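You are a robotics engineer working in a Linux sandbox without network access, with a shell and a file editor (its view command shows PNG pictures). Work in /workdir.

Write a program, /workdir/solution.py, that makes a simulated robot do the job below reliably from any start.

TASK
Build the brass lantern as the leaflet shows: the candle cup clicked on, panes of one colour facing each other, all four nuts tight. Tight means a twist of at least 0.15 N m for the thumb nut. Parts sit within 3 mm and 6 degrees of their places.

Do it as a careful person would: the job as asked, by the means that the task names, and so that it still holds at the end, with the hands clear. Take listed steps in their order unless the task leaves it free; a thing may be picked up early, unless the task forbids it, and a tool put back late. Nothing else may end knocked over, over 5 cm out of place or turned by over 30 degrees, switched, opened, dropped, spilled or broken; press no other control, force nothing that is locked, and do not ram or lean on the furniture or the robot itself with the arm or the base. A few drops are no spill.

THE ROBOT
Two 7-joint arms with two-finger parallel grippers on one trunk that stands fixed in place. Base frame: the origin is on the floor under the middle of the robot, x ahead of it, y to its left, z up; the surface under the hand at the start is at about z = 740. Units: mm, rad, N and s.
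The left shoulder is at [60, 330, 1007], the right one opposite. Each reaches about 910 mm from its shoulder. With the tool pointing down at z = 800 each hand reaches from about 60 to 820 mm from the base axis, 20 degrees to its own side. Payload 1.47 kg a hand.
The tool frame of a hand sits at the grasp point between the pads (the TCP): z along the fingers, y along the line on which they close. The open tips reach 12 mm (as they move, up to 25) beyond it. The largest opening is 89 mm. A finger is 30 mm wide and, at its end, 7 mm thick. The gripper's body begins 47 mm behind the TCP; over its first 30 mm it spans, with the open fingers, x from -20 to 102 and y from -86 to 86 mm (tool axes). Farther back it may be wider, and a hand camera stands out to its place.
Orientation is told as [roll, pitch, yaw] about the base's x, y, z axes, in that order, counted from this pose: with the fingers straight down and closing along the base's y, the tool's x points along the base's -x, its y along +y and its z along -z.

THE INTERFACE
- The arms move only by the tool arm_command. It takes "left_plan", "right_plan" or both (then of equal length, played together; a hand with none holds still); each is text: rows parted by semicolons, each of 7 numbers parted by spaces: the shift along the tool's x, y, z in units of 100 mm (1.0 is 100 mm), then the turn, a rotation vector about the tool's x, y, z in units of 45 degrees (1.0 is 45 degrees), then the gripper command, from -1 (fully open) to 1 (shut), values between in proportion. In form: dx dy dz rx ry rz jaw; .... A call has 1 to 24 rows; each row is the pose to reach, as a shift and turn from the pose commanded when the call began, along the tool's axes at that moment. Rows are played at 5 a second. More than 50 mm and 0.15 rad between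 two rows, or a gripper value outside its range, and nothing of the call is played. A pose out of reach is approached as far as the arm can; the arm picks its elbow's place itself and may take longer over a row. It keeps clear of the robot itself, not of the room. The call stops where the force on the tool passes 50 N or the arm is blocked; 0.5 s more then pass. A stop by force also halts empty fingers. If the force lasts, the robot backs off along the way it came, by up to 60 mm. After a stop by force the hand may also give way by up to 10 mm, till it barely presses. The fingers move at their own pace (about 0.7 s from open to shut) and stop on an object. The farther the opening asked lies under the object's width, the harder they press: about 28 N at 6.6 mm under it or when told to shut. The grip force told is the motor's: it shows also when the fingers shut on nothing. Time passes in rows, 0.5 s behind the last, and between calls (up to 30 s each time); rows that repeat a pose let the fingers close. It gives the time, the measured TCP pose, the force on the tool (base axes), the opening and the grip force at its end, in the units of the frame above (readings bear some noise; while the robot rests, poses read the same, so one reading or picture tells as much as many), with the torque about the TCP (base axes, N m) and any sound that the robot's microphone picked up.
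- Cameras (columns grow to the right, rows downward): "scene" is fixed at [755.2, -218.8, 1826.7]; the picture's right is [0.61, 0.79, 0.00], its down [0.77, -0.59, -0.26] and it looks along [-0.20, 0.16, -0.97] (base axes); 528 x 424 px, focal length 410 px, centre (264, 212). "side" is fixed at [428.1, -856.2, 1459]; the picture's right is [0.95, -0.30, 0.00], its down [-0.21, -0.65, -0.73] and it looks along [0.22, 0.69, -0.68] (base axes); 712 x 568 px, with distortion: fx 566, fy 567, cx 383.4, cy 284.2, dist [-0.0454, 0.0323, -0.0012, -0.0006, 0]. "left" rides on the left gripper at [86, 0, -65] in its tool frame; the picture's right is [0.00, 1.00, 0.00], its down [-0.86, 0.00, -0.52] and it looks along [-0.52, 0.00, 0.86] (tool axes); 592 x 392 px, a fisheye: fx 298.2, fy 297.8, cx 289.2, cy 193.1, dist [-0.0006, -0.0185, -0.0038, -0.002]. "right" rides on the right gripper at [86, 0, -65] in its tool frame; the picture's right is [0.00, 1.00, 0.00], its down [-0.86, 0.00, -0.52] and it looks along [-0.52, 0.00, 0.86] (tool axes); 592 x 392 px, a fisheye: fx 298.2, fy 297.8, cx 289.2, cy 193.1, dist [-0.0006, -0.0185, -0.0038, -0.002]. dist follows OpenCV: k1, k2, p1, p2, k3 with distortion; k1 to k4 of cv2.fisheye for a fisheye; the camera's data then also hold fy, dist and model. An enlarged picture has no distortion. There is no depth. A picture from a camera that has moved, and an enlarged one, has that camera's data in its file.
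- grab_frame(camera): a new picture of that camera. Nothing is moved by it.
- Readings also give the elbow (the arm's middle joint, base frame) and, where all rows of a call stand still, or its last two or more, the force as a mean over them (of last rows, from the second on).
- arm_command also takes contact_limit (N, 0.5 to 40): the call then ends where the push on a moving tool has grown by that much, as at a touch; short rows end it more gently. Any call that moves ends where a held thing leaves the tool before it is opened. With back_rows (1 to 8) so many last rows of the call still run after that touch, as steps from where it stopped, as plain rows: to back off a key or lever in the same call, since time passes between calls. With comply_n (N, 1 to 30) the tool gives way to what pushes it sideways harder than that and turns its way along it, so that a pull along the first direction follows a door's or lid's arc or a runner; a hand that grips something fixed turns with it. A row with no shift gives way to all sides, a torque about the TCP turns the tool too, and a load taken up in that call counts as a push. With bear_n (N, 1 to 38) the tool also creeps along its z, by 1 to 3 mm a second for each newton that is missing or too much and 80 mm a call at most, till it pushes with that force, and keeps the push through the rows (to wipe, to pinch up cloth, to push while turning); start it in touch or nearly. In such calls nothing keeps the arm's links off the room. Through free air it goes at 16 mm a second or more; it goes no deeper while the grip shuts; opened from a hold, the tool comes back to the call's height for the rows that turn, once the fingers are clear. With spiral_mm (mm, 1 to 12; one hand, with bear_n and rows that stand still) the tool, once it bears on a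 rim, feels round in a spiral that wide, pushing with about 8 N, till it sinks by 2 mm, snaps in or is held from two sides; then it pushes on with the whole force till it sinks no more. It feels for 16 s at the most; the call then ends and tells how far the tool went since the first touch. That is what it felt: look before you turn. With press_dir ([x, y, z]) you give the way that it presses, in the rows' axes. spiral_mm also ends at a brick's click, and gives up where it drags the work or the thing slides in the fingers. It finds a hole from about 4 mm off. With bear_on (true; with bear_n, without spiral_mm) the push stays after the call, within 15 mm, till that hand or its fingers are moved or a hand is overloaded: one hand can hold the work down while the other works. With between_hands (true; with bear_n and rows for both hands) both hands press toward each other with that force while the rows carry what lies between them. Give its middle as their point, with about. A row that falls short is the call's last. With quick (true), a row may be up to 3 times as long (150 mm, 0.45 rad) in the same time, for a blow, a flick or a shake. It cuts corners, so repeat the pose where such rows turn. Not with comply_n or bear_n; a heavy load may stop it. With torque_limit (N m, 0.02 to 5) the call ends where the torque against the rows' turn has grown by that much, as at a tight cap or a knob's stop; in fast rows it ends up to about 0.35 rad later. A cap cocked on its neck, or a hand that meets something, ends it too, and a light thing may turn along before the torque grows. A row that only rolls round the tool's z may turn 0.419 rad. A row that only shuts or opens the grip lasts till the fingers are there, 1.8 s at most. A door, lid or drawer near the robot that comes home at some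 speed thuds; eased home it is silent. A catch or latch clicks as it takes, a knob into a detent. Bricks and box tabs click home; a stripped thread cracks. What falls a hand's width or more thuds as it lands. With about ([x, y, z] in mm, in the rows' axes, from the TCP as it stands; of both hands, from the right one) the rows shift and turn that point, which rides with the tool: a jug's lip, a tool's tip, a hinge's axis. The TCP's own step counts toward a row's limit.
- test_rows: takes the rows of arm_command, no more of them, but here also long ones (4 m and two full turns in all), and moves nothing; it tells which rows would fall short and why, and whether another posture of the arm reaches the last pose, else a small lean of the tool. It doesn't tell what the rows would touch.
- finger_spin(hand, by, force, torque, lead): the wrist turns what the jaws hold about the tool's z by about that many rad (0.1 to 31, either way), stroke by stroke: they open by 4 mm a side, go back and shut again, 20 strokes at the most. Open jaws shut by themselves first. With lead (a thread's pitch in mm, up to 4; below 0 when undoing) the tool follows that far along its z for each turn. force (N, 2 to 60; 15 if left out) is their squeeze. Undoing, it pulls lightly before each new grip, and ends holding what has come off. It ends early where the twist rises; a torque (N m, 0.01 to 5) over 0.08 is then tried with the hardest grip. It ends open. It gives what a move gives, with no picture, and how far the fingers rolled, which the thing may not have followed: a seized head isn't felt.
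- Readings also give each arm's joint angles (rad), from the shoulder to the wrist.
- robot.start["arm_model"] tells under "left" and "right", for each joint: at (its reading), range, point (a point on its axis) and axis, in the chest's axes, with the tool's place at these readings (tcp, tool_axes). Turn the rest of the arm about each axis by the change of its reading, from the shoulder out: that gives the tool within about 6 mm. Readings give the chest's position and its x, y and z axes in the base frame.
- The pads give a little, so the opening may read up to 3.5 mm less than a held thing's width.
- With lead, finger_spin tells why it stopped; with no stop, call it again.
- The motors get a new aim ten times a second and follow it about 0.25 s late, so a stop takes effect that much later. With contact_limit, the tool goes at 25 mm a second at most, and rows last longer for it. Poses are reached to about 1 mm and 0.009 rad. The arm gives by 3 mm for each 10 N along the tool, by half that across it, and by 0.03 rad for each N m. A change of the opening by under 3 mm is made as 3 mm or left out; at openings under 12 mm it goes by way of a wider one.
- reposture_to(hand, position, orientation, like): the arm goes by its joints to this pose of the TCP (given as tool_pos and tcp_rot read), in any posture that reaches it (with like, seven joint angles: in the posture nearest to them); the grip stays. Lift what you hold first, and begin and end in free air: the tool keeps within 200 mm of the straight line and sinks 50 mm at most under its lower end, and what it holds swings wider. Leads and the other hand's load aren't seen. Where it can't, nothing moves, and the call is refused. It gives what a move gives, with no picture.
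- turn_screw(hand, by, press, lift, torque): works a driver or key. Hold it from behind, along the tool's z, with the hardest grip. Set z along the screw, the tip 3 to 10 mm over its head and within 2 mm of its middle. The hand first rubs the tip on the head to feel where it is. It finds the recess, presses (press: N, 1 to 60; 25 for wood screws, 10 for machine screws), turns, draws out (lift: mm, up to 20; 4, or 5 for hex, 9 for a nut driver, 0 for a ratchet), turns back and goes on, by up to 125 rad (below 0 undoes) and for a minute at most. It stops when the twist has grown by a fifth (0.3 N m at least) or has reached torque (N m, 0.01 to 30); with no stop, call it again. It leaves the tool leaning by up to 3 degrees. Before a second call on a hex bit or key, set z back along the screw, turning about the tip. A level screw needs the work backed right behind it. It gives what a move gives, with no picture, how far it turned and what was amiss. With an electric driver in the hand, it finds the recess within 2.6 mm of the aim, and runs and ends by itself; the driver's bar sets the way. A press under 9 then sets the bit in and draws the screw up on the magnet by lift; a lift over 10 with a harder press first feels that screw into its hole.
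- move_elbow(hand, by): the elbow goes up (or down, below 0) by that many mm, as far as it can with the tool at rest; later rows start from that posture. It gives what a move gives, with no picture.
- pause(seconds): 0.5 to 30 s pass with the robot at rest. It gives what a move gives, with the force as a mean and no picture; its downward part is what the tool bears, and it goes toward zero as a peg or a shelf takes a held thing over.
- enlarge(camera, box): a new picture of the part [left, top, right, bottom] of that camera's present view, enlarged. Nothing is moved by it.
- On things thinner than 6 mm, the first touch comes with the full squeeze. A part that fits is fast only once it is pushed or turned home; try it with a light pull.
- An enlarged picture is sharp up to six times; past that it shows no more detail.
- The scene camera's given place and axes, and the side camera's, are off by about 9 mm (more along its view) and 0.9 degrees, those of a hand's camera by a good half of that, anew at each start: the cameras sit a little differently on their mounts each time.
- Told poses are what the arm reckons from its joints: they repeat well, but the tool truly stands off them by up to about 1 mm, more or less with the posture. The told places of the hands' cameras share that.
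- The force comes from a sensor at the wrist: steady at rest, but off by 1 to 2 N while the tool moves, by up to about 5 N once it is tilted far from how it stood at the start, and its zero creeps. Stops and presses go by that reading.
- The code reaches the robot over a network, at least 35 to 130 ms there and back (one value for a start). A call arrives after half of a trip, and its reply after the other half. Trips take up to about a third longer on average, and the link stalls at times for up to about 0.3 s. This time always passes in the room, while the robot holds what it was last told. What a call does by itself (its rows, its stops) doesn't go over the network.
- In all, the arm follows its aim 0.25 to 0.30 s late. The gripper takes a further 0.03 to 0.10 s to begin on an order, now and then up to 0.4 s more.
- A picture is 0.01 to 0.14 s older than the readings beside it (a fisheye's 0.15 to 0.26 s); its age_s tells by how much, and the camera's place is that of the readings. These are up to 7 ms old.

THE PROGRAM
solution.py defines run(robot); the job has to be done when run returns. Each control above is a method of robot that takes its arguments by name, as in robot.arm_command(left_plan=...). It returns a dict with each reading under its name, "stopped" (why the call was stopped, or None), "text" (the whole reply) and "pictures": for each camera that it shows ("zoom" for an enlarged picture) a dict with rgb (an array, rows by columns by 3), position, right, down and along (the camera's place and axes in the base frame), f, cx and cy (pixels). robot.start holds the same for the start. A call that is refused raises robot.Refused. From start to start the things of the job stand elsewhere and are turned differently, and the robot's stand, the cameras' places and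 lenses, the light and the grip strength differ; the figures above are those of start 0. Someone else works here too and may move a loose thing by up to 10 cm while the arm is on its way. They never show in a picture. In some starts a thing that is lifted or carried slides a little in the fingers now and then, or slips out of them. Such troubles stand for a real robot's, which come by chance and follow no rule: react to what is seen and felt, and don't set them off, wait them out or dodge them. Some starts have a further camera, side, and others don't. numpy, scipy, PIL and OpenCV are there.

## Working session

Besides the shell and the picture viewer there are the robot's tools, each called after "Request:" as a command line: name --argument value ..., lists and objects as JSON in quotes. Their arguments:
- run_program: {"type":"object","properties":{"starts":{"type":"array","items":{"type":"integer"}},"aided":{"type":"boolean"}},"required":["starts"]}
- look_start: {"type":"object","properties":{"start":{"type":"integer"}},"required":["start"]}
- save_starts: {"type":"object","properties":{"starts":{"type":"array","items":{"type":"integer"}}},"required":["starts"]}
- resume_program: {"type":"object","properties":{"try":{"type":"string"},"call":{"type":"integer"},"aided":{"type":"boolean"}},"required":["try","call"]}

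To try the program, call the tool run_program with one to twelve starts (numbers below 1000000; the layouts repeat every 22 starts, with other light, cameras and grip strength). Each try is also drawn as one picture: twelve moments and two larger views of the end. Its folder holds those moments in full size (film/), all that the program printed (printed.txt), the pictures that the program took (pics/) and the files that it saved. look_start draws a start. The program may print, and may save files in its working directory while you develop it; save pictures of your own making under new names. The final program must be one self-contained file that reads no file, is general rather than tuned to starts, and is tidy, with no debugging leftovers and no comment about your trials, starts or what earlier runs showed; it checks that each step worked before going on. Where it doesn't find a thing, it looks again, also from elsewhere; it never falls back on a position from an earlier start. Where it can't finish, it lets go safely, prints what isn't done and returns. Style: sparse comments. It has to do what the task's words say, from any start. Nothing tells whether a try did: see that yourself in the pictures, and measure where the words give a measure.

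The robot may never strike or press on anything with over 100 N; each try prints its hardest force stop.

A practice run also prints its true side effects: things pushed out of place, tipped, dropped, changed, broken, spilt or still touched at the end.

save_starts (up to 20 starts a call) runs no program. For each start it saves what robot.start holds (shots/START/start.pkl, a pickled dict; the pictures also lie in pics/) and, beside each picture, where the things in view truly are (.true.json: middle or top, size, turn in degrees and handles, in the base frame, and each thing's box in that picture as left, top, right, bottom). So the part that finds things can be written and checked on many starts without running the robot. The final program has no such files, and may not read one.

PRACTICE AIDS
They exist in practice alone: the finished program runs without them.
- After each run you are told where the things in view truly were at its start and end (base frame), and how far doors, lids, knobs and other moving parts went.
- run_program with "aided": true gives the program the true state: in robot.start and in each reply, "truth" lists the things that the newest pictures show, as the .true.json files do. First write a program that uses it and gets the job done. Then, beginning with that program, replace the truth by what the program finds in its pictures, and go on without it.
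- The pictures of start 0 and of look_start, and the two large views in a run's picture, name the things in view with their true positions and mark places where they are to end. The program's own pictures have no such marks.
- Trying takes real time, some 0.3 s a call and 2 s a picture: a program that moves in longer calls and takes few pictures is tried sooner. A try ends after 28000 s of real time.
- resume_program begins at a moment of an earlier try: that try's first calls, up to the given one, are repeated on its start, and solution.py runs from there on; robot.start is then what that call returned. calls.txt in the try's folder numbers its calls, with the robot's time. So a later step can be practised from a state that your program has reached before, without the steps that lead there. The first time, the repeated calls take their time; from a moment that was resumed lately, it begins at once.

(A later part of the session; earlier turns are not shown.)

```bash
cd /workdir; sed -n 1,330p src/h_job.py
```

```text
# ---------------------------------------------------------------- the job

# The height over the table of each part's underside where it meets the lantern, and where it ends.
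HEIGHTS = {
    "cup": (33, FLOOR_Z), "candle": (51, 36), "post": (ROD_TOP_Z, FLOOR_Z), "panel": (POST_TOP_Z, FLOOR_Z),
    "pane": (POST_TOP_Z, FLOOR_Z + 36), "roof": (ROD_TOP_Z, POST_TOP_Z), "nut": (ROD_TOP_Z, ROOF_TOP_Z),
}
OVER_RODS = ROD_TOP_Z + 14
SIDES = [turn(Z, k * np.pi / 2) @ shift(y=50) for k in range(4)]
STEPS = ([("cup", "brass", np.eye(4)), ("candle", "white", np.eye(4))]
         + [("post", "dark", shift(*rod)) for rod in RODS]
         + [("panel", "brass", side) for side in SIDES]
         + [("pane", colour, side) for colour, side in zip(("blue", "orange") * 2, SIDES)]
         + [("roof", "brass", np.eye(4))]
         + [("nut", "brass", shift(*rod)) for rod in RODS])
NUDGES = [(0, 0), (0, 0), (1.8, 0), (-1.8, 0), (0, 1.8), (0, -1.8)]
PITCH, TWIST = 1.0, 0.3


class Builder:
    def __init__(self, robot):
        self.robot, self.readings = robot, dict(robot.start)
        self.hands = [Hand(robot, name, self.readings) for name in ("left", "right")]
        self.parts, self.tries, self.misses = [], 0, 0
        self.outline = self.places = self.margins = self.site = None

    def loose(self, kind, colour=None):
        return [part for part in self.parts
                if part.kind == kind and part.seat is None and colour in (None, part.colour)]

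    @property
    def foot(self):
        return self.loose("foot")[0]

    @property
    def built(self):
        return [part for part in self.parts if part.seat is not None]

    @property
    def carrier(self):
        return next((hand for hand in self.hands if hand.load), None)

    def other(self, hand):
        return self.hands[hand is self.hands[0]]

    def besides(self, *parts):
        return [part for part in self.parts if part not in parts]

    # ------------------------------------------------------------ moving about

    def room(self, hand, T):
        others = self.besides(hand.load)
        gap = clearance(gripper_shape(round(max(hand.width, hand.opening))), T, others)
        return min(gap, clearance(hand.load.shape, T @ hand.in_hand, others)) if hand.load else gap

    def lifted(self, hand, T, level):
        """The pose raised till nothing of the hand or its load is under the level."""
        points = [apply(T, gripper_shape(round(hand.opening)).corners)]
        if hand.load:
            points.append(apply(T @ hand.in_hand, hand.load.shape.corners))
        return hand.within_reach(shift(z=max(level - np.vstack(points)[:, 2].min(), 0)) @ T)

    def on_own_side(self, hand, T):
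        beyond = (self.foot.pose[1, 3] - apply(T, [(0, 0, 0), (0, 0, -247)])[:, 1]) * hand.side
        return beyond.max() < 90

    def park(self, hand):
        if hand.role != "parked":
            self.travel(hand, tool_pose((350, 440 * hand.side, 1020), 0.5 * hand.side), "parked")

    def travel(self, hand, goal, role="working"):
        """Up, across and down, clear of all that is known. Only one hand works over the table at a time."""
        other = self.other(hand)
        if role == "working" and not (other.role == "watching" and self.on_own_side(hand, goal)):
            self.park(other)
        hand.role = role
        if hand.twisted:
            self.check(hand, hand.move(self.lifted(hand, hand.aim, 1010)))
            hand.untwist()
        routes = []
        for level in range(800 if self.parts else 920, 1000, 20):
            up, over = self.lifted(hand, hand.aim, level), self.lifted(hand, goal, level)
            gaps = []
            for a, b, enough in ((up, over, 14), (hand.aim, up, 1), (over, goal, 1)):
                rooms = (self.room(hand, T) - enough for T in hand.path([b], 25, 0.25, a))
                gaps.append(next((room for room in rooms if room < 0), 0) if not any(gaps[:1]) else -99)
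            routes.append((gaps[0] == 0, sum(gaps), -level if gaps[0] == 0 else level, up, over))
            if not any(gaps):
                break
        up, over = max(routes, key=lambda route: route[:3])[3:]
        goals = [T for T, end in ((up, hand.aim), (over, goal)) if norm(T - end) > 1] + [goal]
        self.check(hand, hand.move(*goals, still=2))

    def check(self, hand, stopped=None):
        part = hand.load
        if part:
            part.pose = hand.pose @ hand.in_hand
            if hand.opening < 0.3 * hand.grasp.width:
                hand.load = None
                raise Mishap(f"the {part.kind} slipped out of the fingers", part)
        if stopped:
            raise Mishap(f"the {hand.name} hand was stopped: {stopped}")

    def feel(self, hand, goal, slow=(0,), force=4):
        """A straight move that ends at a touch; it goes slowly round the given distances from its end.

        Tells how far short of the goal the touch was."""
        way = goal[:3, 3] - hand.aim[:3, 3]
        left, poses = norm(way), []
        while left > 0 or not poses:
            ahead = min([left - mark - 5 for mark in slow if left > mark - 4] + [40])
            left = max(left - max(ahead, 2.5), 0)
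            poses.append(frame(goal[:3, 3] - unit(way) * left, goal[:3, :3]))
        stopped = hand.play(poses[:24], contact_limit=force)
        self.check(hand)
        return (goal[:3, 3] - hand.pose[:3, 3]) @ unit(way) if stopped else 0.0

    def withdraw(self, hand):
        """Straight up, till the hand and its load are clear of the lantern and of what else is near."""
        near = [part.corners[:, 2].max() for part in self.besides(hand.load)
                if norm((part.middle - hand.aim[:3, 3])[:2]) < part.shape.radius + 20]
        goal = self.lifted(hand, hand.aim, max(near + [BOARD + 20]) + 14)
        if norm(goal - hand.aim) > 1:
            self.check(hand, hand.move(goal, stride=20 if hand.load else 30, still=2))

    # ------------------------------------------------------------ looking

    def look_from(self, hand, T):
        for _ in range(10):
            T = hand.within_reach(T)
            if not self.parts or self.room(hand, T) > 25:
                break
            T = shift(z=20) @ T
        self.travel(hand, T)
        return hand.picture()

    def tour(self, hand, turned=0):
        return [self.look_from(hand, viewpoint(at, swing + turned, raised)) for at, swing, raised in VIEWPOINTS[hand.name]]

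    def look_round(self, point):
        hand = self.carrier or min(self.hands, key=lambda hand: norm(point - hand.shoulder) - 80 * (hand.role == "working"))
        hand.width = hand.width if hand.load else WIDEST
        bearing = hand.bearing(frame(point)) / DEG
        return [self.look_from(hand, viewpoint(point, bearing + swing, raised, 270))
                for swing, raised in ((-100, 5), (-35, 15), (35, 15), (100, 5))]

    def missing(self):
        counts = [(kind, colour, count - sum((part.kind, part.colour) == (kind, colour) for part in self.parts))
                  for kind, colour, count in STOCK]
        return [(Part(kind, colour), count) for kind, colour, count in counts if count > 0]

    def take_stock(self):
        views = []
        for hand in self.hands:
            own = self.tour(hand)
            hand.mount = calibrate(own)
            for view in own:
                view.pose = view.told @ hand.mount
            hand.table = table_colour(own)
            for view in own:
                view.table = hand.table
            views += own
        survey = Survey(views, WORK_AREA)
        self.outline = survey.table_outline()
        self.register(survey)
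        self.places, self.margins = survey.table_top(self.outline, self.parts)
        self.search(views)

    def register(self, survey):
        """Forgets the loose parts that the survey doesn't show in their places, and finds the missing ones."""
        held = self.carrier and self.carrier.load
        for part in self.besides(held, *self.built):
            views = survey.showing(part.middle, 420)
            if len(views) < 2 or part.kind in TRAYS:
                continue
            if part.kind == "foot":
                self.find_lantern(survey)
            elif not self.refit(part, views, (2.5, 1.5, 1), 0.3):
                self.parts.remove(part)
        for sample, count in self.missing():
            self.parts += survey.find(sample, count, self.parts, self.outline)

    def search(self, views):
        """Looks over the whole table again, from other places, while parts are missing."""
        for turned in (25, -25):
            if self.missing() and not self.carrier:
                views = views[-11:] + [view for hand in self.hands for view in self.tour(hand, turned)]
                self.register(Survey(views, WORK_AREA))

    def refit(self, part, views, reaches, least):
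        guesses = [part.at(part.pose)]
        if part.kind == "nut":
            guesses += [part.at(frame(part.middle) @ pose) for pose in rests(part)]
        seen = likeliest(guesses, views, self.besides(part), reaches)
        if seen.score > least:
            part.pose = seen.pose
        return seen.score > least

    def sight(self, hand, part):
        """Brings a loose part's pose up to date from a close picture."""
        if not self.refit(part, [hand.picture(part.corners, 22)], (2, 1.3, 0.8, 0.5), 0.4):
            raise Mishap(f"the {part.kind} is not where it was", part)

    @property
    def lantern(self):
        shape = merged([(self.foot.shape, np.eye(4))] + [(part.shape, part.seat) for part in self.built])
        return Part("lantern", "brass", upright(self.foot.pose, 100), shape)

    def lantern_in(self, views):
        """The foot's pose as the views show it, with all that is on it."""
        fit = self.lantern.fit(views, self.besides(self.foot, *self.built), (2.5, 2.5, 1.2, 0.3, 0.3, 1.5))
        if fit.search(2).refine().score < 0.3:
            raise Mishap("the lantern is not where it was", self.foot)
        return fit.pose

    def sight_lantern(self, *views):
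        self.foot.pose = self.lantern_in(views)
        for part in self.built:
            part.pose = self.foot.pose @ part.seat

    def find_lantern(self, survey):
        try:
            self.sight_lantern(*survey.showing(self.foot.middle))
        except Mishap:
            for found in survey.find(self.lantern, 1, self.besides(self.foot, *self.built), self.outline):
                turned = heading(found.pose[:3, 0]) - heading(self.foot.pose[:3, 0])
                self.foot.pose = found.pose @ turn(Z, wrap(turned, np.pi / 2) - turned)
                self.sight_lantern(*survey.showing(self.foot.middle))

    def tied(self, view):
        """The view, shifted so that it shows the lantern where another view did."""
        view.pose = self.foot.pose @ inv(self.lantern_in([view])) @ view.pose
        return view

    def sight_load(self, views, hand):
        """Measures how the part lies in the fingers."""
        part, tool = hand.load, views[0].tool
        part.pose = tool @ hand.in_hand
        for spread in ((1.5, 0.15, 3, 0.3, 1.5, 0.4), (5, 0.2, 8, 0.5, 6, 0.6)):
            fit = part.fit(views, self.built, spread, tool @ shift(z=12)).search(spread[0]).search(1.5).refine()
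            if fit.score > 0.4:
                break
        if fit.score < 0.2:
            raise Mishap(f"the {part.kind} is not seen in the fingers")
        part.pose, hand.grasp = fit.pose, hand.grasp._replace(pose=inv(fit.pose) @ tool)

    def second_view(self, hand, points):
        """The other hand's view of the lantern, from across the first hand's line of sight."""
        other = self.other(hand)
        poses = lookouts(other, self.foot.pose)
        along = abs(unit(((poses @ LENS)[:, :3, 3] - self.foot.middle) * [1, 1, 0]) @ hand.aim[:3, 0])
        away = norm(poses[:, :3, 3] - other.aim[:3, 3], axis=1)
        best = (other.strain(poses) + 2 * np.maximum(along - 0.75, 0) + np.minimum(away, 30) / 200).argmin()
        if away[best] > 20:
            self.travel(other, poses[best], "watching")
        view = other.picture(points)
        view.fingers.append((gripper_shape(round(hand.opening)), hand.pose))
        return view

    # ------------------------------------------------------------ picking and placing

    def easiest(self, part, targets, rises, **wishes):
        """The (hand, grasp, target) that takes the part to one of the targets most easily, or None."""
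        hands = [self.carrier] if self.carrier else self.hands
        ways = [(hand, plan(hand, part, targets, rises, self.parts, tries=self.tries, **wishes)) for hand in hands]
        ways = [(way[0] + 0.1 * (hand.role != "working"), hand, *way[1:]) for hand, way in ways if way]
        return min(ways, key=lambda way: way[0])[1:] if ways else None

    def take(self, part, choose):
        """Grips the part by the grasp that choose gives; tells the hand and the part's target."""
        hand, grasp, target = choose()
        if hand.load:
            return hand, target
        for _ in range(3):
            hand.width = grasp.opening
            self.travel(hand, part.gripped @ grasp.pose @ shift(z=-HOVER))
            self.sight(hand, part)
            goal = part.gripped @ grasp.pose
            change = inv(hand.aim) @ goal @ shift(z=-HOVER)
            if (norm(change[:3, 3]) < 12 and norm(rotvec(change)) < 0.17
                    and clearance(gripper_shape(grasp.opening), goal, self.parts) > 1.5):
                break
            hand, grasp, target = choose()
        else:
            raise Mishap(f"the {part.kind}'s pose is unclear", part)
        self.check(hand, hand.move(goal @ shift(z=-40)))
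        if self.feel(hand, goal, (0, 20)) > 4:
            hand.move(goal @ shift(z=-HOVER))
            raise Mishap(f"the fingers met something beside the {part.kind}", part)
        if abs(hand.grip(0) - grasp.width) > 1.8:
            hand.grip(grasp.opening)
            hand.move(goal @ shift(z=-HOVER))
            raise Mishap(f"the fingers missed the {part.kind}", part)
        hand.load, hand.grasp = part, grasp._replace(width=hand.opening)
        return hand, target

    def lift(self, hand):
        if hand.load.corners[:, 2].min() < BOARD + LIFT - 10:
            self.check(hand, hand.move(shift(z=LIFT) @ hand.aim, stride=15, still=0))

    def let_go(self, hand):
        self.check(hand)
        hand.load = None
        hand.grip(hand.grasp.opening)
        self.withdraw(hand)

    def free_room(self, part, heights):
        """How far each place on the table is from the other parts that stand higher than it."""
        points = np.vstack([apply(other.pose, other.shape.hull) for other in self.besides(part)])
        room = np.zeros(len(heights))
        for height in np.unique(heights):
            tree = cKDTree(points[points[:, 2] > height + 5, :2])
            room[heights == height] = tree.query(self.places[heights == height, :2])[0]
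        return room

    def spots(self, part, hands):
        """A few free, flat places from which one of the hands can take the part."""
        heights = ground(self.places, self.parts)
        size = part.shape.radius + 10
        flat = np.all([ground(self.places + step, self.parts) == heights for step in polygon(size, 0, 8)], 0)
        track = np.linspace(self.foot.pose[:2, 3], self.site, 8)
        room = np.minimum(self.free_room(part, heights), cKDTree(track).query(self.places[:, :2])[0] - 95)
        far = np.min([norm((self.places - hand.shoulder)[:, :2], axis=1) for hand in hands], 0)
        cost = (2 * np.maximum(abs(far - 590) - 50, 0) + norm(self.places - part.middle, axis=1) / 4
                + 3 * np.maximum(size + 50 - room, 0) + 5 * np.maximum(size + 35 - self.margins, 0))
        cost[~flat | (room < size) | (self.margins < size) | (far > 690)] = np.inf
        found = []
        while len(found) < 5 and np.isfinite(cost.min()):
            found.append(np.r_[self.places[cost.argmin(), :2], heights[cost.argmin()]])
            cost[norm((self.places - found[-1])[:, :2], axis=1) < 40] = np.inf
```

```bash
cd /workdir; sed -n 331,620p src/h_job.py; cat dev/dbg.py dev/trace.py dev/e6.py dev/e5.py dev/build.sh
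```

```text
        return found

    def ready(self, part, pose, hands):
        """Whether a hand could reach in over the top end of the lying part, as it must to stand it up."""
        axis, place = pose[:3, 2], (pose @ HOLDS[part.kind][0].place)[:3, 3]
        picks = [tool_pose(place + 25 * Z, heading(axis) + flip, 50 * DEG * np.cross(Z, axis)) for flip in (0, np.pi)]
        return any(min(hand.strain(T) for hand in hands) < 1.5 and clearance(gripper_shape(40), T, self.besides(part)) > 8
                   for T in picks)

    def havens(self, part, hands):
        """Groups of poses, with their costs, in which the part can be left for one of the hands; the best first."""
        if part.kind in SHEETS:
            slots = [self.loose("rack")[0].pose @ shift(x, y, BOARD - TABLE) @ turn(Z, np.pi / 2) for x, y in HOLDERS]
            sheets = [other.middle for other in self.besides(part) if other.kind in SHEETS]
            yield [(pose, min(norm(slot[:3, 3] - hand.shoulder) for hand in hands) / 100) for slot in slots
                   if all(norm((middle - slot[:3, 3])[:2]) > 55 for middle in sheets) for pose in alike(part.kind, slot)]
            return
        spots = list(enumerate(self.spots(part, hands)))
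        yield [(frame(spot) @ resting(part, 0, yaw), 0.1 * rank) for rank, spot in spots for yaw in range(0, 360, 15)]
        lying = [(frame(spot) @ resting(part, 90, yaw), 0.1 * rank) for rank, spot in spots for yaw in range(0, 360, 20)]
        lying = [(pose, cost + 2 * (not self.ready(part, pose, hands))) for pose, cost in lying]
        yield [(pose @ turn(Z, roll), cost) for pose, cost in lying for roll in (0, np.pi)]

    def set_aside(self, part, hands):
        def choose():
            for group in filter(None, self.havens(part, hands)):
                targets, extra = zip(*group)
                way = self.easiest(part, targets, (28,), extra=extra)
                if way:
                    return way
            raise NoWay(f"the {part.kind} can't be gripped", part)

        hand, target = self.take(part, choose)
        self.lift(hand)
        self.travel(hand, shift(z=28) @ target @ hand.grasp.pose)
        view = hand.picture(np.vstack([part.corners, part.at(target).corners]), 20)
        self.sight_load([view], hand)
        if part.kind in SHEETS:
            rack = self.loose("rack")[0]
            seen = rack.fit([view], self.parts, (2, 2, 0.5, 0.1, 0.1, 0.3), frame(target[:3, 3])).search(1.5).refine().pose
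            target = frame(self.nudge(hand)) @ seen @ inv(rack.pose) @ target
        self.check(hand, hand.move(shift(z=20) @ target @ hand.grasp.pose))
        if self.feel(hand, shift(z=-4) @ target @ hand.grasp.pose, (4, 18), 4) > 11:
            self.misses += 1
            raise Mishap(f"the {part.kind} met something on its way down")
        self.let_go(hand)

    def nudge(self, hand):
        """A small level shift, another one after each miss."""
        return hand.aim[:3, :2] @ NUDGES[self.misses % len(NUDGES)] * [1, 1, 0]

    # ------------------------------------------------------------ building

    def secure_nuts(self):
        """Moves the nuts that lie on the brink of the board, from where they could roll off the table."""
        self.put_down()
        for nut in sorted(self.loose("nut"), key=lambda nut: nut.middle[0]):
            under = ground(nut.middle + polygon(14, 0, 8), self.parts)
            if np.ptp(under) > 0 and nut.middle[2] > TABLE + 17 and nut.pose[2, 2] < 0.95:
                with suppress(NoWay):
                    self.set_aside(nut, self.hands)

    def choose_site(self):
        """The place for the foot that both arms reach best."""
        far = np.max([norm((self.places - hand.shoulder)[:, :2], axis=1) for hand in self.hands], 0)
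        room = self.free_room(self.foot, self.places[:, 2]) * (ground(self.places, self.parts) == TABLE)
        cost = far + 10 * np.maximum(82 - self.margins, 0) + 12 * np.maximum(110 - room, 0)
        self.site = self.places[cost.argmin(), :2]

    def fetch_foot(self):
        """Slides the foot to its site by a rod."""
        foot = self.foot
        for _ in range(4):
            way = np.r_[self.site - foot.pose[:2, 3], 0]
            if norm(way) < 15:
                return
            rod = max(RODS, key=lambda rod: foot.pose[:3, :2] @ rod @ way)
            lead = foot.pose[:3, :2] @ rod
            angle = wrap(heading(lead) - heading(way))
            swung = 2 * np.arctan(np.tan(angle / 2) * np.exp(-norm(way) / 200)) - angle
            pull = frame(way + rot(Z * swung) @ lead - lead)
            options = []
            for hand, quarter, pitch in product(self.hands, range(4), (0, 10, 20, 30)):
                grasp = tool_pose((*rod, 124), quarter * np.pi / 2) @ turn(Y, pitch * DEG) @ shift(z=-12)
                T = foot.pose @ grasp
                cost = sum(hand.strain(P) for P in (T, T @ shift(z=-80), pull @ T)) + 0.1 * (hand.role != "working")
                options.append((cost, hand, grasp))
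            _, hand, grasp = min(options, key=lambda option: option[0])
            hand.width = 30
            self.travel(hand, foot.pose @ grasp @ shift(z=-75))
            self.sight_lantern(hand.picture(foot.corners))
            self.check(hand, hand.move(foot.pose @ grasp @ shift(z=-55)))
            if self.feel(hand, foot.pose @ grasp, ()) > 4 or not 5 < hand.grip(0) < 9:
                raise Mishap("the fingers missed the rod", foot)
            stopped = hand.move(shift(z=1) @ pull @ hand.aim, stride=14)
            hand.grip(30)
            pivot = hand.pose @ inv(grasp) @ shift(*rod, 124)
            self.check(hand, hand.move(hand.aim @ shift(z=-75), still=2))
            view = hand.picture()
            guesses = [foot.at(shift(*pivot[:2, 3], TABLE) @ turn(Z, heading(foot.pose[:3, 0]) + extra * DEG) @ shift(*-rod))
                       for extra in range(-50, 51, 4)]
            foot.pose = likeliest(guesses, [view], self.besides(foot), (3, 2, 1)).pose
            self.sight_lantern(view)
            self.check(hand, stopped)

    def height_over(self, part, seat):
        """How far over the seat the part is; infinite if it isn't in line with it."""
        offset = inv(self.foot.pose @ seat) @ part.pose
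        return offset[2, 3] if norm(offset[:2, 3]) < 3 and offset[2, 2] > 0.99 else np.inf

    def aim_at(self, hand, seat, entry):
        """Holds the load over its seat, and measures both."""
        part = hand.load
        self.travel(hand, self.foot.pose @ shift(z=OVER_RODS - seat[2, 3]) @ seat @ hand.grasp.pose)
        points = np.vstack([part.corners, self.foot.corners])
        own, second = hand.picture(points, 12), self.second_view(hand, points)
        if part.kind == "roof":
            # The roof hides the lantern from its own hand, so it is the roof that ties the views together.
            self.sight_load([own], hand)
            seen = part.fit([second], self.built, (2, 2, 2, 0.3, 0.3, 0.3)).search(2).refine().pose
            second.pose = part.pose @ inv(seen) @ second.pose
            self.sight_lantern(own, second)
        else:
            self.sight_lantern(own)
            self.sight_load([own, self.tied(second)], hand)
        if entry < POST_TOP_Z:
            goal = self.foot.pose @ shift(z=entry + 14 - seat[2, 3]) @ seat @ hand.grasp.pose
            self.check(hand, hand.move(shift(z=hand.aim[2, 3] - goal[2, 3]) @ goal, still=0))
            self.check(hand, hand.move(goal, contact_limit=4, still=2))
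            self.sight_lantern(hand.picture(self.foot.corners[self.foot.corners[:, 2] < TABLE + 40], 12))
        over = frame(self.nudge(hand)) @ self.foot.pose @ shift(z=entry + 7 - seat[2, 3]) @ seat
        self.check(hand, hand.move(over @ hand.grasp.pose, stride=20))
        return frame((over - part.pose)[:3, 3] * [1, 1, 0]) @ hand.aim

    def lower(self, hand, goal, depth, gap):
        """Lowers the load to the goal, depth under the mouth, or to the gap over it; tells how far short it stays."""
        first = max(gap, 4)
        for _ in range(3):
            short = first + self.feel(hand, shift(z=first) @ goal, (depth - first,), 12)
            if not first + 2 < short < depth - 12:
                break
        return short if gap or short > 6 else self.feel(hand, shift(z=-5) @ goal, (0, 8), 5) - 5

    def click_on(self, hand):
        for force in (30, 38):
            hand.play([shift(z=-2 * k) @ hand.aim for k in range(1, 16)], contact_limit=force)
            if "snap" in self.readings["text"] or self.feel(hand, shift(z=7) @ hand.aim, (0, 5), 3) > 2:
                return
        raise Mishap("the cup didn't click on")

    def screw_down(self, hand, seat):
        lowest = (self.foot.pose @ seat)[2, 3] + 34
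        hand.load, hand.width = None, hand.grasp.opening
        for _ in range(7):
            if hand.aim[2, 3] < lowest and hand.opening > hand.grasp.width + 4:
                self.check(hand, hand.move(shift(z=lowest + 2 - hand.aim[2, 3]) @ hand.aim))
            if "twist" in (hand.act("finger_spin", by=16, lead=PITCH, torque=TWIST)["stopped"] or ""):
                return True
        return False

    def confirm(self, hand, part, seat):
        """Finds the part on its way into the seat by looking; tells how far over the seat it is."""
        points = np.vstack([part.corners, self.foot.corners])
        views = [] if part.kind == "roof" else [hand.picture(points, 12)]
        views = [self.tied(view) for view in views + [self.second_view(hand, points)]]
        entry, height = HEIGHTS[part.kind]
        fits = [part.at(self.foot.pose @ shift(z=rise) @ seat).fit(views, self.besides(part), (0.5, 0.5, 1.5, 0.3, 0.3, 1))
                for rise in np.arange(0, entry - height + 1, 5)]
        best = fits[0].search(1, 200).refine()
        if best.score < 0.45:
            best = max([best] + [fit.search(1, 200).refine() for fit in fits[1:]], key=lambda fit: fit.score)
        if best.score < 0.25:
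            raise Mishap(f"the {part.kind} is not in its place", part)
        part.pose = best.pose
        return self.height_over(part, seat)

    def fit_on(self, kind, colour, place):
        entry, height = HEIGHTS[kind]
        seats, depth = alike(kind, shift(z=height) @ place), entry - height
        if not self.loose(kind, colour):
            self.search([])
        if not self.loose(kind, colour):
            raise Mishap(f"no {kind} is to be found")
        part = self.carrier.load if self.carrier else min(self.loose(kind, colour), key=lambda part: (
            self.height_over(part, seats[0]), min(norm(part.middle - hand.shoulder) for hand in self.hands)))

        # With a safe grip on a panel the hand would meet the candle, so the panel slides the last of its way alone.
        gap = 8 * (kind == "panel" and self.height_over(part, seats[0]) > depth - 4)

        def choose():
            base = self.foot.pose @ shift(z=gap)
            way = self.easiest(part, [base @ seat for seat in seats], (OVER_RODS - height - gap,),
                               allowed=from_above if kind == "nut" else None)
            if not way:
                raise NoWay(f"the {kind} can't be taken to its place", part)
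            return way[0], way[1], inv(base) @ way[2]

        for _ in range(3):
            try:
                hand, seat = self.take(part, choose)
                break
            except NoWay:
                top = self.foot.pose @ place @ tool_pose((0, 0, OVER_RODS + 2 * part.shape.middle[2] + 10), 0)
                hands = sorted(self.hands, key=lambda hand: -hand.posture(top)[0])
                self.set_aside(part, hands if hands[1].posture(top)[0] > 15 else hands[:1])
        else:
            hand, seat = self.take(part, choose)

        over, rise = hand.aim, self.height_over(part, seat)
        if rise > depth - 4:
            self.lift(hand)
            over, rise = self.aim_at(hand, seat, entry), depth + 7
        if self.lower(hand, shift(z=-rise) @ over, depth, gap) > depth - 4:
            self.misses += 1
            raise Mishap(f"the {kind} didn't go in")
        if kind == "cup":
            self.click_on(hand)
        fast = kind != "nut" or self.screw_down(hand, seat)
        self.let_go(hand)
        part.pose = self.foot.pose @ seat
        if self.confirm(hand, part, seat) > 2 or not fast:
            raise Mishap(f"the {kind} is not home")
        part.seat, part.pose = seat, self.foot.pose @ seat

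    def recover(self, mishap):
        for hand in self.hands:
            if hand.role == "working":
                if not hand.load and hand.width == 0:
                    hand.grip(hand.grasp.opening if hand.grasp else 30)
                self.withdraw(hand)
        if mishap.part:
            views = self.look_round(mishap.part.middle)
            self.register(Survey(views, WORK_AREA))
            self.search(views)

    def persist(self, step, *arguments):
        """Does the step, and tries again after each mishap."""
        trouble, self.misses = None, 0
        for self.tries in range(10):
            try:
                if trouble:
                    self.recover(trouble)
                return step(*arguments)
            except Mishap as mishap:
                trouble = mishap
        raise trouble

    def build(self):
        self.take_stock()
        if not self.loose("foot"):
            raise Mishap("the foot is not to be found")
        self.choose_site()
        self.persist(self.secure_nuts)
        self.persist(self.fetch_foot)
        for step in STEPS:
            self.persist(self.fit_on, *step)

    def put_down(self):
        if self.carrier:
            self.set_aside(self.carrier.load, self.hands)

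    def stand_clear(self):
        for hand in sorted(self.hands, key=lambda hand: hand.role != "working"):
            self.park(hand)


def from_above(poses):
    return (poses[:, 2, 2] < -0.998) & (poses[:, 2, 3] > 33) & (abs(poses[:, :2, 3]).max(1) < 2.5)


def run(robot):
    builder = Builder(robot)
    for stage in (builder.build, lambda: builder.persist(builder.put_down), lambda: builder.persist(builder.stand_clear)):
        try:
            stage()
        except (Mishap, robot.Refused) as trouble:
            print(f"Gave up: {trouble}.")
    left = [kind for kind, _, _ in STEPS[len(builder.built):]]
    print(f"Not fitted: {', '.join(left)}." if left else "The lantern is built.")

# ---- development hooks
import pickle as _pk, time as _tm, json as _js
_LOG=open('log.txt','w',buffering=1); _T0=_tm.time()
def log(*a): print(*a,file=_LOG)
def r1(v,n=1): return np.round(np.asarray(v,float),n).tolist()
def pstr(T): return '%s R%s'%(r1(T[:3,3]),r1(rotvec(T)/DEG))
_call=Hand.call
NCALL=[0]
def _logged(self,control,**k):
    r=_call(self,control,**k); NCALL[0]+=1
    if control in('enlarge','grab_frame'):
        return r
    extra={a:b for a,b in k.items() if not a.endswith('_plan') and a!='hand'}
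    n=k.get(self.name+'_plan','').count(';')+1
    tail=[l[:16] if 'as was asked' in l else l[:400] for l in r['text'].split('\n') if not l.startswith(('time','left_','right_','chest','left joints','right joints','truth','stops so far'))]
    log('  #%d %.0fs/%.0f %s %s n%d %s -> %s F%s T%s op%s/%s q%s %s'%(NCALL[0],r.get('time',0),_tm.time()-_T0,self.name[0],control[:5],n,extra or '',r1(self.read('tool_pos')),r1(self.read('force')),r1(self.read('torque'),2),self.opening,self.read('gripper_force'),r1(self.read('joint angles')[4:]),tail or ''))
    return r
Hand.call=_logged
def draw(view,items,others=(),name=None):
    im=view.rgb[...,::-1].copy()
    for k,(shape,pose) in enumerate(items):
        e=Edges(view,shape,pose,[o for o in others if o[0] is not shape],500)
        for u in e.pixels: cv2.circle(im,(int(u[0]*16),int(u[1]*16)),10,[(0,255,0),(255,0,255),(0,255,255)][k%3],-1,cv2.LINE_AA,4)
    if name: cv2.imwrite('d%03d_%s.jpg'%(NCALL[0],name),im,[1,92])
    return im
def truth(readings,name): return [t for t in readings['truth'] if t['name']==name]
def tpose(t): return shift(*t['centre'][:2],t['foot_top_z'][0])@turn(Z,t['yaw']*DEG)

# ---- tracing
import traceback as _tb
_refine=Fit.refine
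LASTFIT=[]
def _ref(self,*a,**k):
    r=_refine(self,*a,**k); LASTFIT.append(self); del LASTFIT[:-40]; return r
Fit.refine=_ref
_pic=Hand.picture
VIEWS=[]; PICLOG=open('views.txt','w',buffering=1)
def _p(self,*a,**k):
    v=_pic(self,*a,**k); v.n=NCALL[0]; VIEWS.append(v); del VIEWS[:-3]; print(NCALL[0],self.name,self.opening,file=PICLOG); return v
Hand.picture=_p
def _wrap(cls,name,after):
    f=getattr(cls,name)
    def g(self,*a,**k):
        t=_tm.time(); before=after(self,'pre',a,None)
        try: r=f(self,*a,**k)
        except Mishap as e:
            log('  !!',name,e); after(self,'fail',a,before); raise
        after(self,'post',a,(before,r,_tm.time()-t)); return r
    setattr(cls,name,g)
def tnear(b,part):
    tt=[t for t in b.readings.get('truth',[]) if KIND.get(t['name'])==part.kind]
    if not tt: return ''
    t=min(tt,key=lambda t:norm(t['centre']-part.middle)); return 'truth d%s yaw %s tilt %s z%s'%(r1(part.middle-t['centre']),t['yaw'],t['tilt'],t['foot_top_z'])
KIND={'lantern foot':'foot','short candle':'candle','corner post':'post','pierced panel':'panel','orange pane':'pane','blue pane':'pane','domed roof':'roof','candle cup':'cup'}
def listing(b):
    for p in b.parts:
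        if p.seat is None: log('    P',p.kind,p.colour,r1(p.middle),'%.2f'%p.score,'tilt %.0f'%(np.arccos(np.clip(p.pose[2,2],-1,1))/DEG),tnear(b,p))
    log('    missing',[(s.kind,s.colour,c) for s,c in b.missing()])
def _sight(b,when,a,x):
    hand,part=a[:2]
    if when=='pre': return part.pose
    log('  sight',part.kind,pstr(part.pose),'scores',[round(float(f.score),2) for f in LASTFIT[-(4 if part.kind=='nut' else 1):]],tnear(b,part))
    draw(VIEWS[-1],[(part.shape,part.pose)],[(p.shape,p.pose) for p in b.parts if p is not part],part.kind)
_wrap(Builder,'sight',_sight)
def _lant(b,when,a,x):
    if when=='pre': return b.foot.pose
    f=LASTFIT[-1]; loads=[(h.load.shape,h.load.pose) for h in b.hands if h.load]
    log('  lantern',pstr(f.pose),'score %.2f'%f.score,'step',r1(f.step[:3]),r1(f.step[3:]/DEG,2),tnear(b,b.foot))
    it=[(f.shape,f.pose)]
    if f.score<0.45:
      for k,v in enumerate(a[0]): draw(v,it,it+loads,'lantern%d'%k)
_wrap(Builder,'lantern_in',_lant)
def _load(b,when,a,x):
    views,hand=a
    if when=='pre': return hand.in_hand
    f=LASTFIT[-1]; log('  load score %.2f'%f.score,'step',r1(f.step[:3],2),r1(f.step[3:]/DEG,2),'doubt',r1(f.doubt[:3],2),r1(f.doubt[3:]/DEG,2))
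    for k,v in enumerate(views): draw(v,[(f.shape,f.pose)],[],'load%d'%k)
_wrap(Builder,'sight_load',_load)
def _conf(b,when,a,x):
    hand,part,seat=a
    if when=='pre': return
    fs=[f for f in LASTFIT if f.shape is part.shape and f.views[-1] is VIEWS[-1]]
    if not fs: return
    f=max(fs,key=lambda f:f.score)
    log('  confirm',part.kind,[round(float(f.score),2) for f in fs[:8]],'best %.2f'%f.score,pstr(inv(b.foot.pose@seat)@f.pose),'n',[len(e.index) for e,_ in f.edges(500)],tnear(b,part))
    for k,v in enumerate(f.views): draw(v,[(f.shape,f.pose)],f.others,'confirm%d'%k)
_wrap(Builder,'confirm',_conf)
def _res(name):
    def h(b,when,a,x):
        if when=='post': log('  %s ->'%name,x[1] if name!='take' else (x[1][0].name,pstr(x[1][0].in_hand)),'%.1fs'%x[2])
    return h
for _n in ('feel','lower','take','screw_down'): _wrap(Builder,_n,_res(_n))
def _reg(b,when,a,x):
    if when=='pre': save(b,'reg%d'%NCALL[0],[v.n for v in a[0].views])
    else: log('  register',when,x and '%.1fs'%x[2]); listing(b)
_wrap(Builder,'register',_reg)
def _rec(b,when,a,x):
    if when=='pre':
        log('MISHAP',NCALL[0],'try',b.tries,a[0]); print('mishap',NCALL[0],'%.0fs'%b.readings.get('time',0),a[0]); MISHAP[:]=[a[0]]; save(b,'m%d'%NCALL[0])
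MISHAP=[]
_wrap(Builder,'recover',_rec)
def _pers(b,when,a,x):
    if when=='pre': log('STEP',len(b.built),a[0].__name__,a[1:3]); save(b,'%s%d'%(a[0].__name__[:3],len(b.built)))
_wrap(Builder,'persist',_pers)
_plan=plan
def plan(hand,part,*a,**k):
    t=_tm.time(); r=_plan(hand,part,*a,**k)
    log('  plan',hand.name,part.kind,r1(part.middle),r and ('cost %.2f'%r[0],pstr(r[1].pose),r[1].opening,'pick',r1(hand.posture(part.pose@r[1].pose),2),r1((part.pose@r[1].pose)[:3,2],2),'place',r1(hand.posture(r[2]@r[1].pose),2),r1((r[2]@r[1].pose)[:3,2],2)),'%.1fs'%(_tm.time()-t)); return r
def _enc(b,v):
    if isinstance(v,Part): return ('PART',b.parts.index(v) if v in b.parts else None)
    if isinstance(v,Grasp): return ('GRASP',tuple(v))
    return v
def _dec(b,v):
    if isinstance(v,tuple) and len(v)==2 and isinstance(v[0],str):
        if v[0]=='PART': return None if v[1] is None else b.parts[v[1]]
        if v[0]=='GRASP': return Grasp(*v[1])
    return v
def save(b,tag,extra=None):
    st={'parts':[{k:v for k,v in p.__dict__.items() if k!='shape'} for p in b.parts],'n':NCALL[0],'extra':extra,'truth':b.readings.get('truth'),
        'readings':{k:v for k,v in b.readings.items() if k!='pictures'},'mishap':MISHAP and (str(MISHAP[0]),_enc(b,MISHAP[0].part)),
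        'more':{k:_enc(b,v) for k,v in b.__dict__.items() if k not in('parts','hands','readings','robot') and not callable(v)},
        'hands':[{k:_enc(b,v) for k,v in h.__dict__.items() if k not in('robot','readings')} for h in b.hands]}
    for h in st['hands']: h['lens']=dict(h['lens'],rgb=h['lens']['rgb'].shape)
    _pk.dump(st,open('st_%s.pkl'%tag,'wb')); log('=== saved',tag,'call',NCALL[0],'time',b.readings.get('time'),'real %.0f'%(_tm.time()-_T0),'cpu %.0f rss %d'%(_tm.process_time(),__import__('resource').getrusage(0).ru_maxrss/1024))
def restore(robot,f):
    st=_pk.load(open('/workdir/runs/'+f,'rb')); b=Builder.__new__(Builder); b.robot=robot; b.readings=dict(st['readings']); b.parts=[]
    if robot: b.readings.update(robot.start)
    for d in st['parts']: p=Part(d['kind'],d['colour']); p.__dict__.update(d); b.parts.append(p)
    b.hands=[]
    for d in st['hands']:
        h=Hand.__new__(Hand); h.__dict__.update({k:_dec(b,v) for k,v in d.items()}); h.robot=robot; h.readings=b.readings; b.hands.append(h)
        h.lens=dict(h.lens,rgb=np.zeros(h.lens['rgb'],np.uint8))
    NCALL[0]=st['n']; b.__dict__.update({k:_dec(b,v) for k,v in st['more'].items()})
    global ST; ST=st
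    if st['mishap']: MISHAP[:]=[Mishap(st['mishap'][0],_dec(b,st['mishap'][1]))]
    return b
def _quick(self,hand,seat):
    hand.load,hand.width=None,hand.grasp.opening; return True
Builder.screw_down=_quick
_cf=Builder.confirm
def _cq(self,hand,part,seat):
    r=_cf(self,hand,part,seat); return 0 if part.kind=='nut' else r
Builder.confirm=_cq
_run=run
def run(robot):
    try: _run(robot)
    except Exception as e:
        log(_tb.format_exc()); print(_tb.format_exc()[-500:])
_run=run
def run(robot):
    try: _run(robot)
    except Exception as e:
        log(_tb.format_exc()); print(_tb.format_exc()[-500:])
#!/bin/bash
cd /workdir; if [ -n "$1" ]; then cat src/*.py dev/dbg.py dev/trace.py dev/$1.py > solution.py; else cat src/*.py > solution.py; fi; python3 -m py_compile solution.py && wc -l solution.py
```

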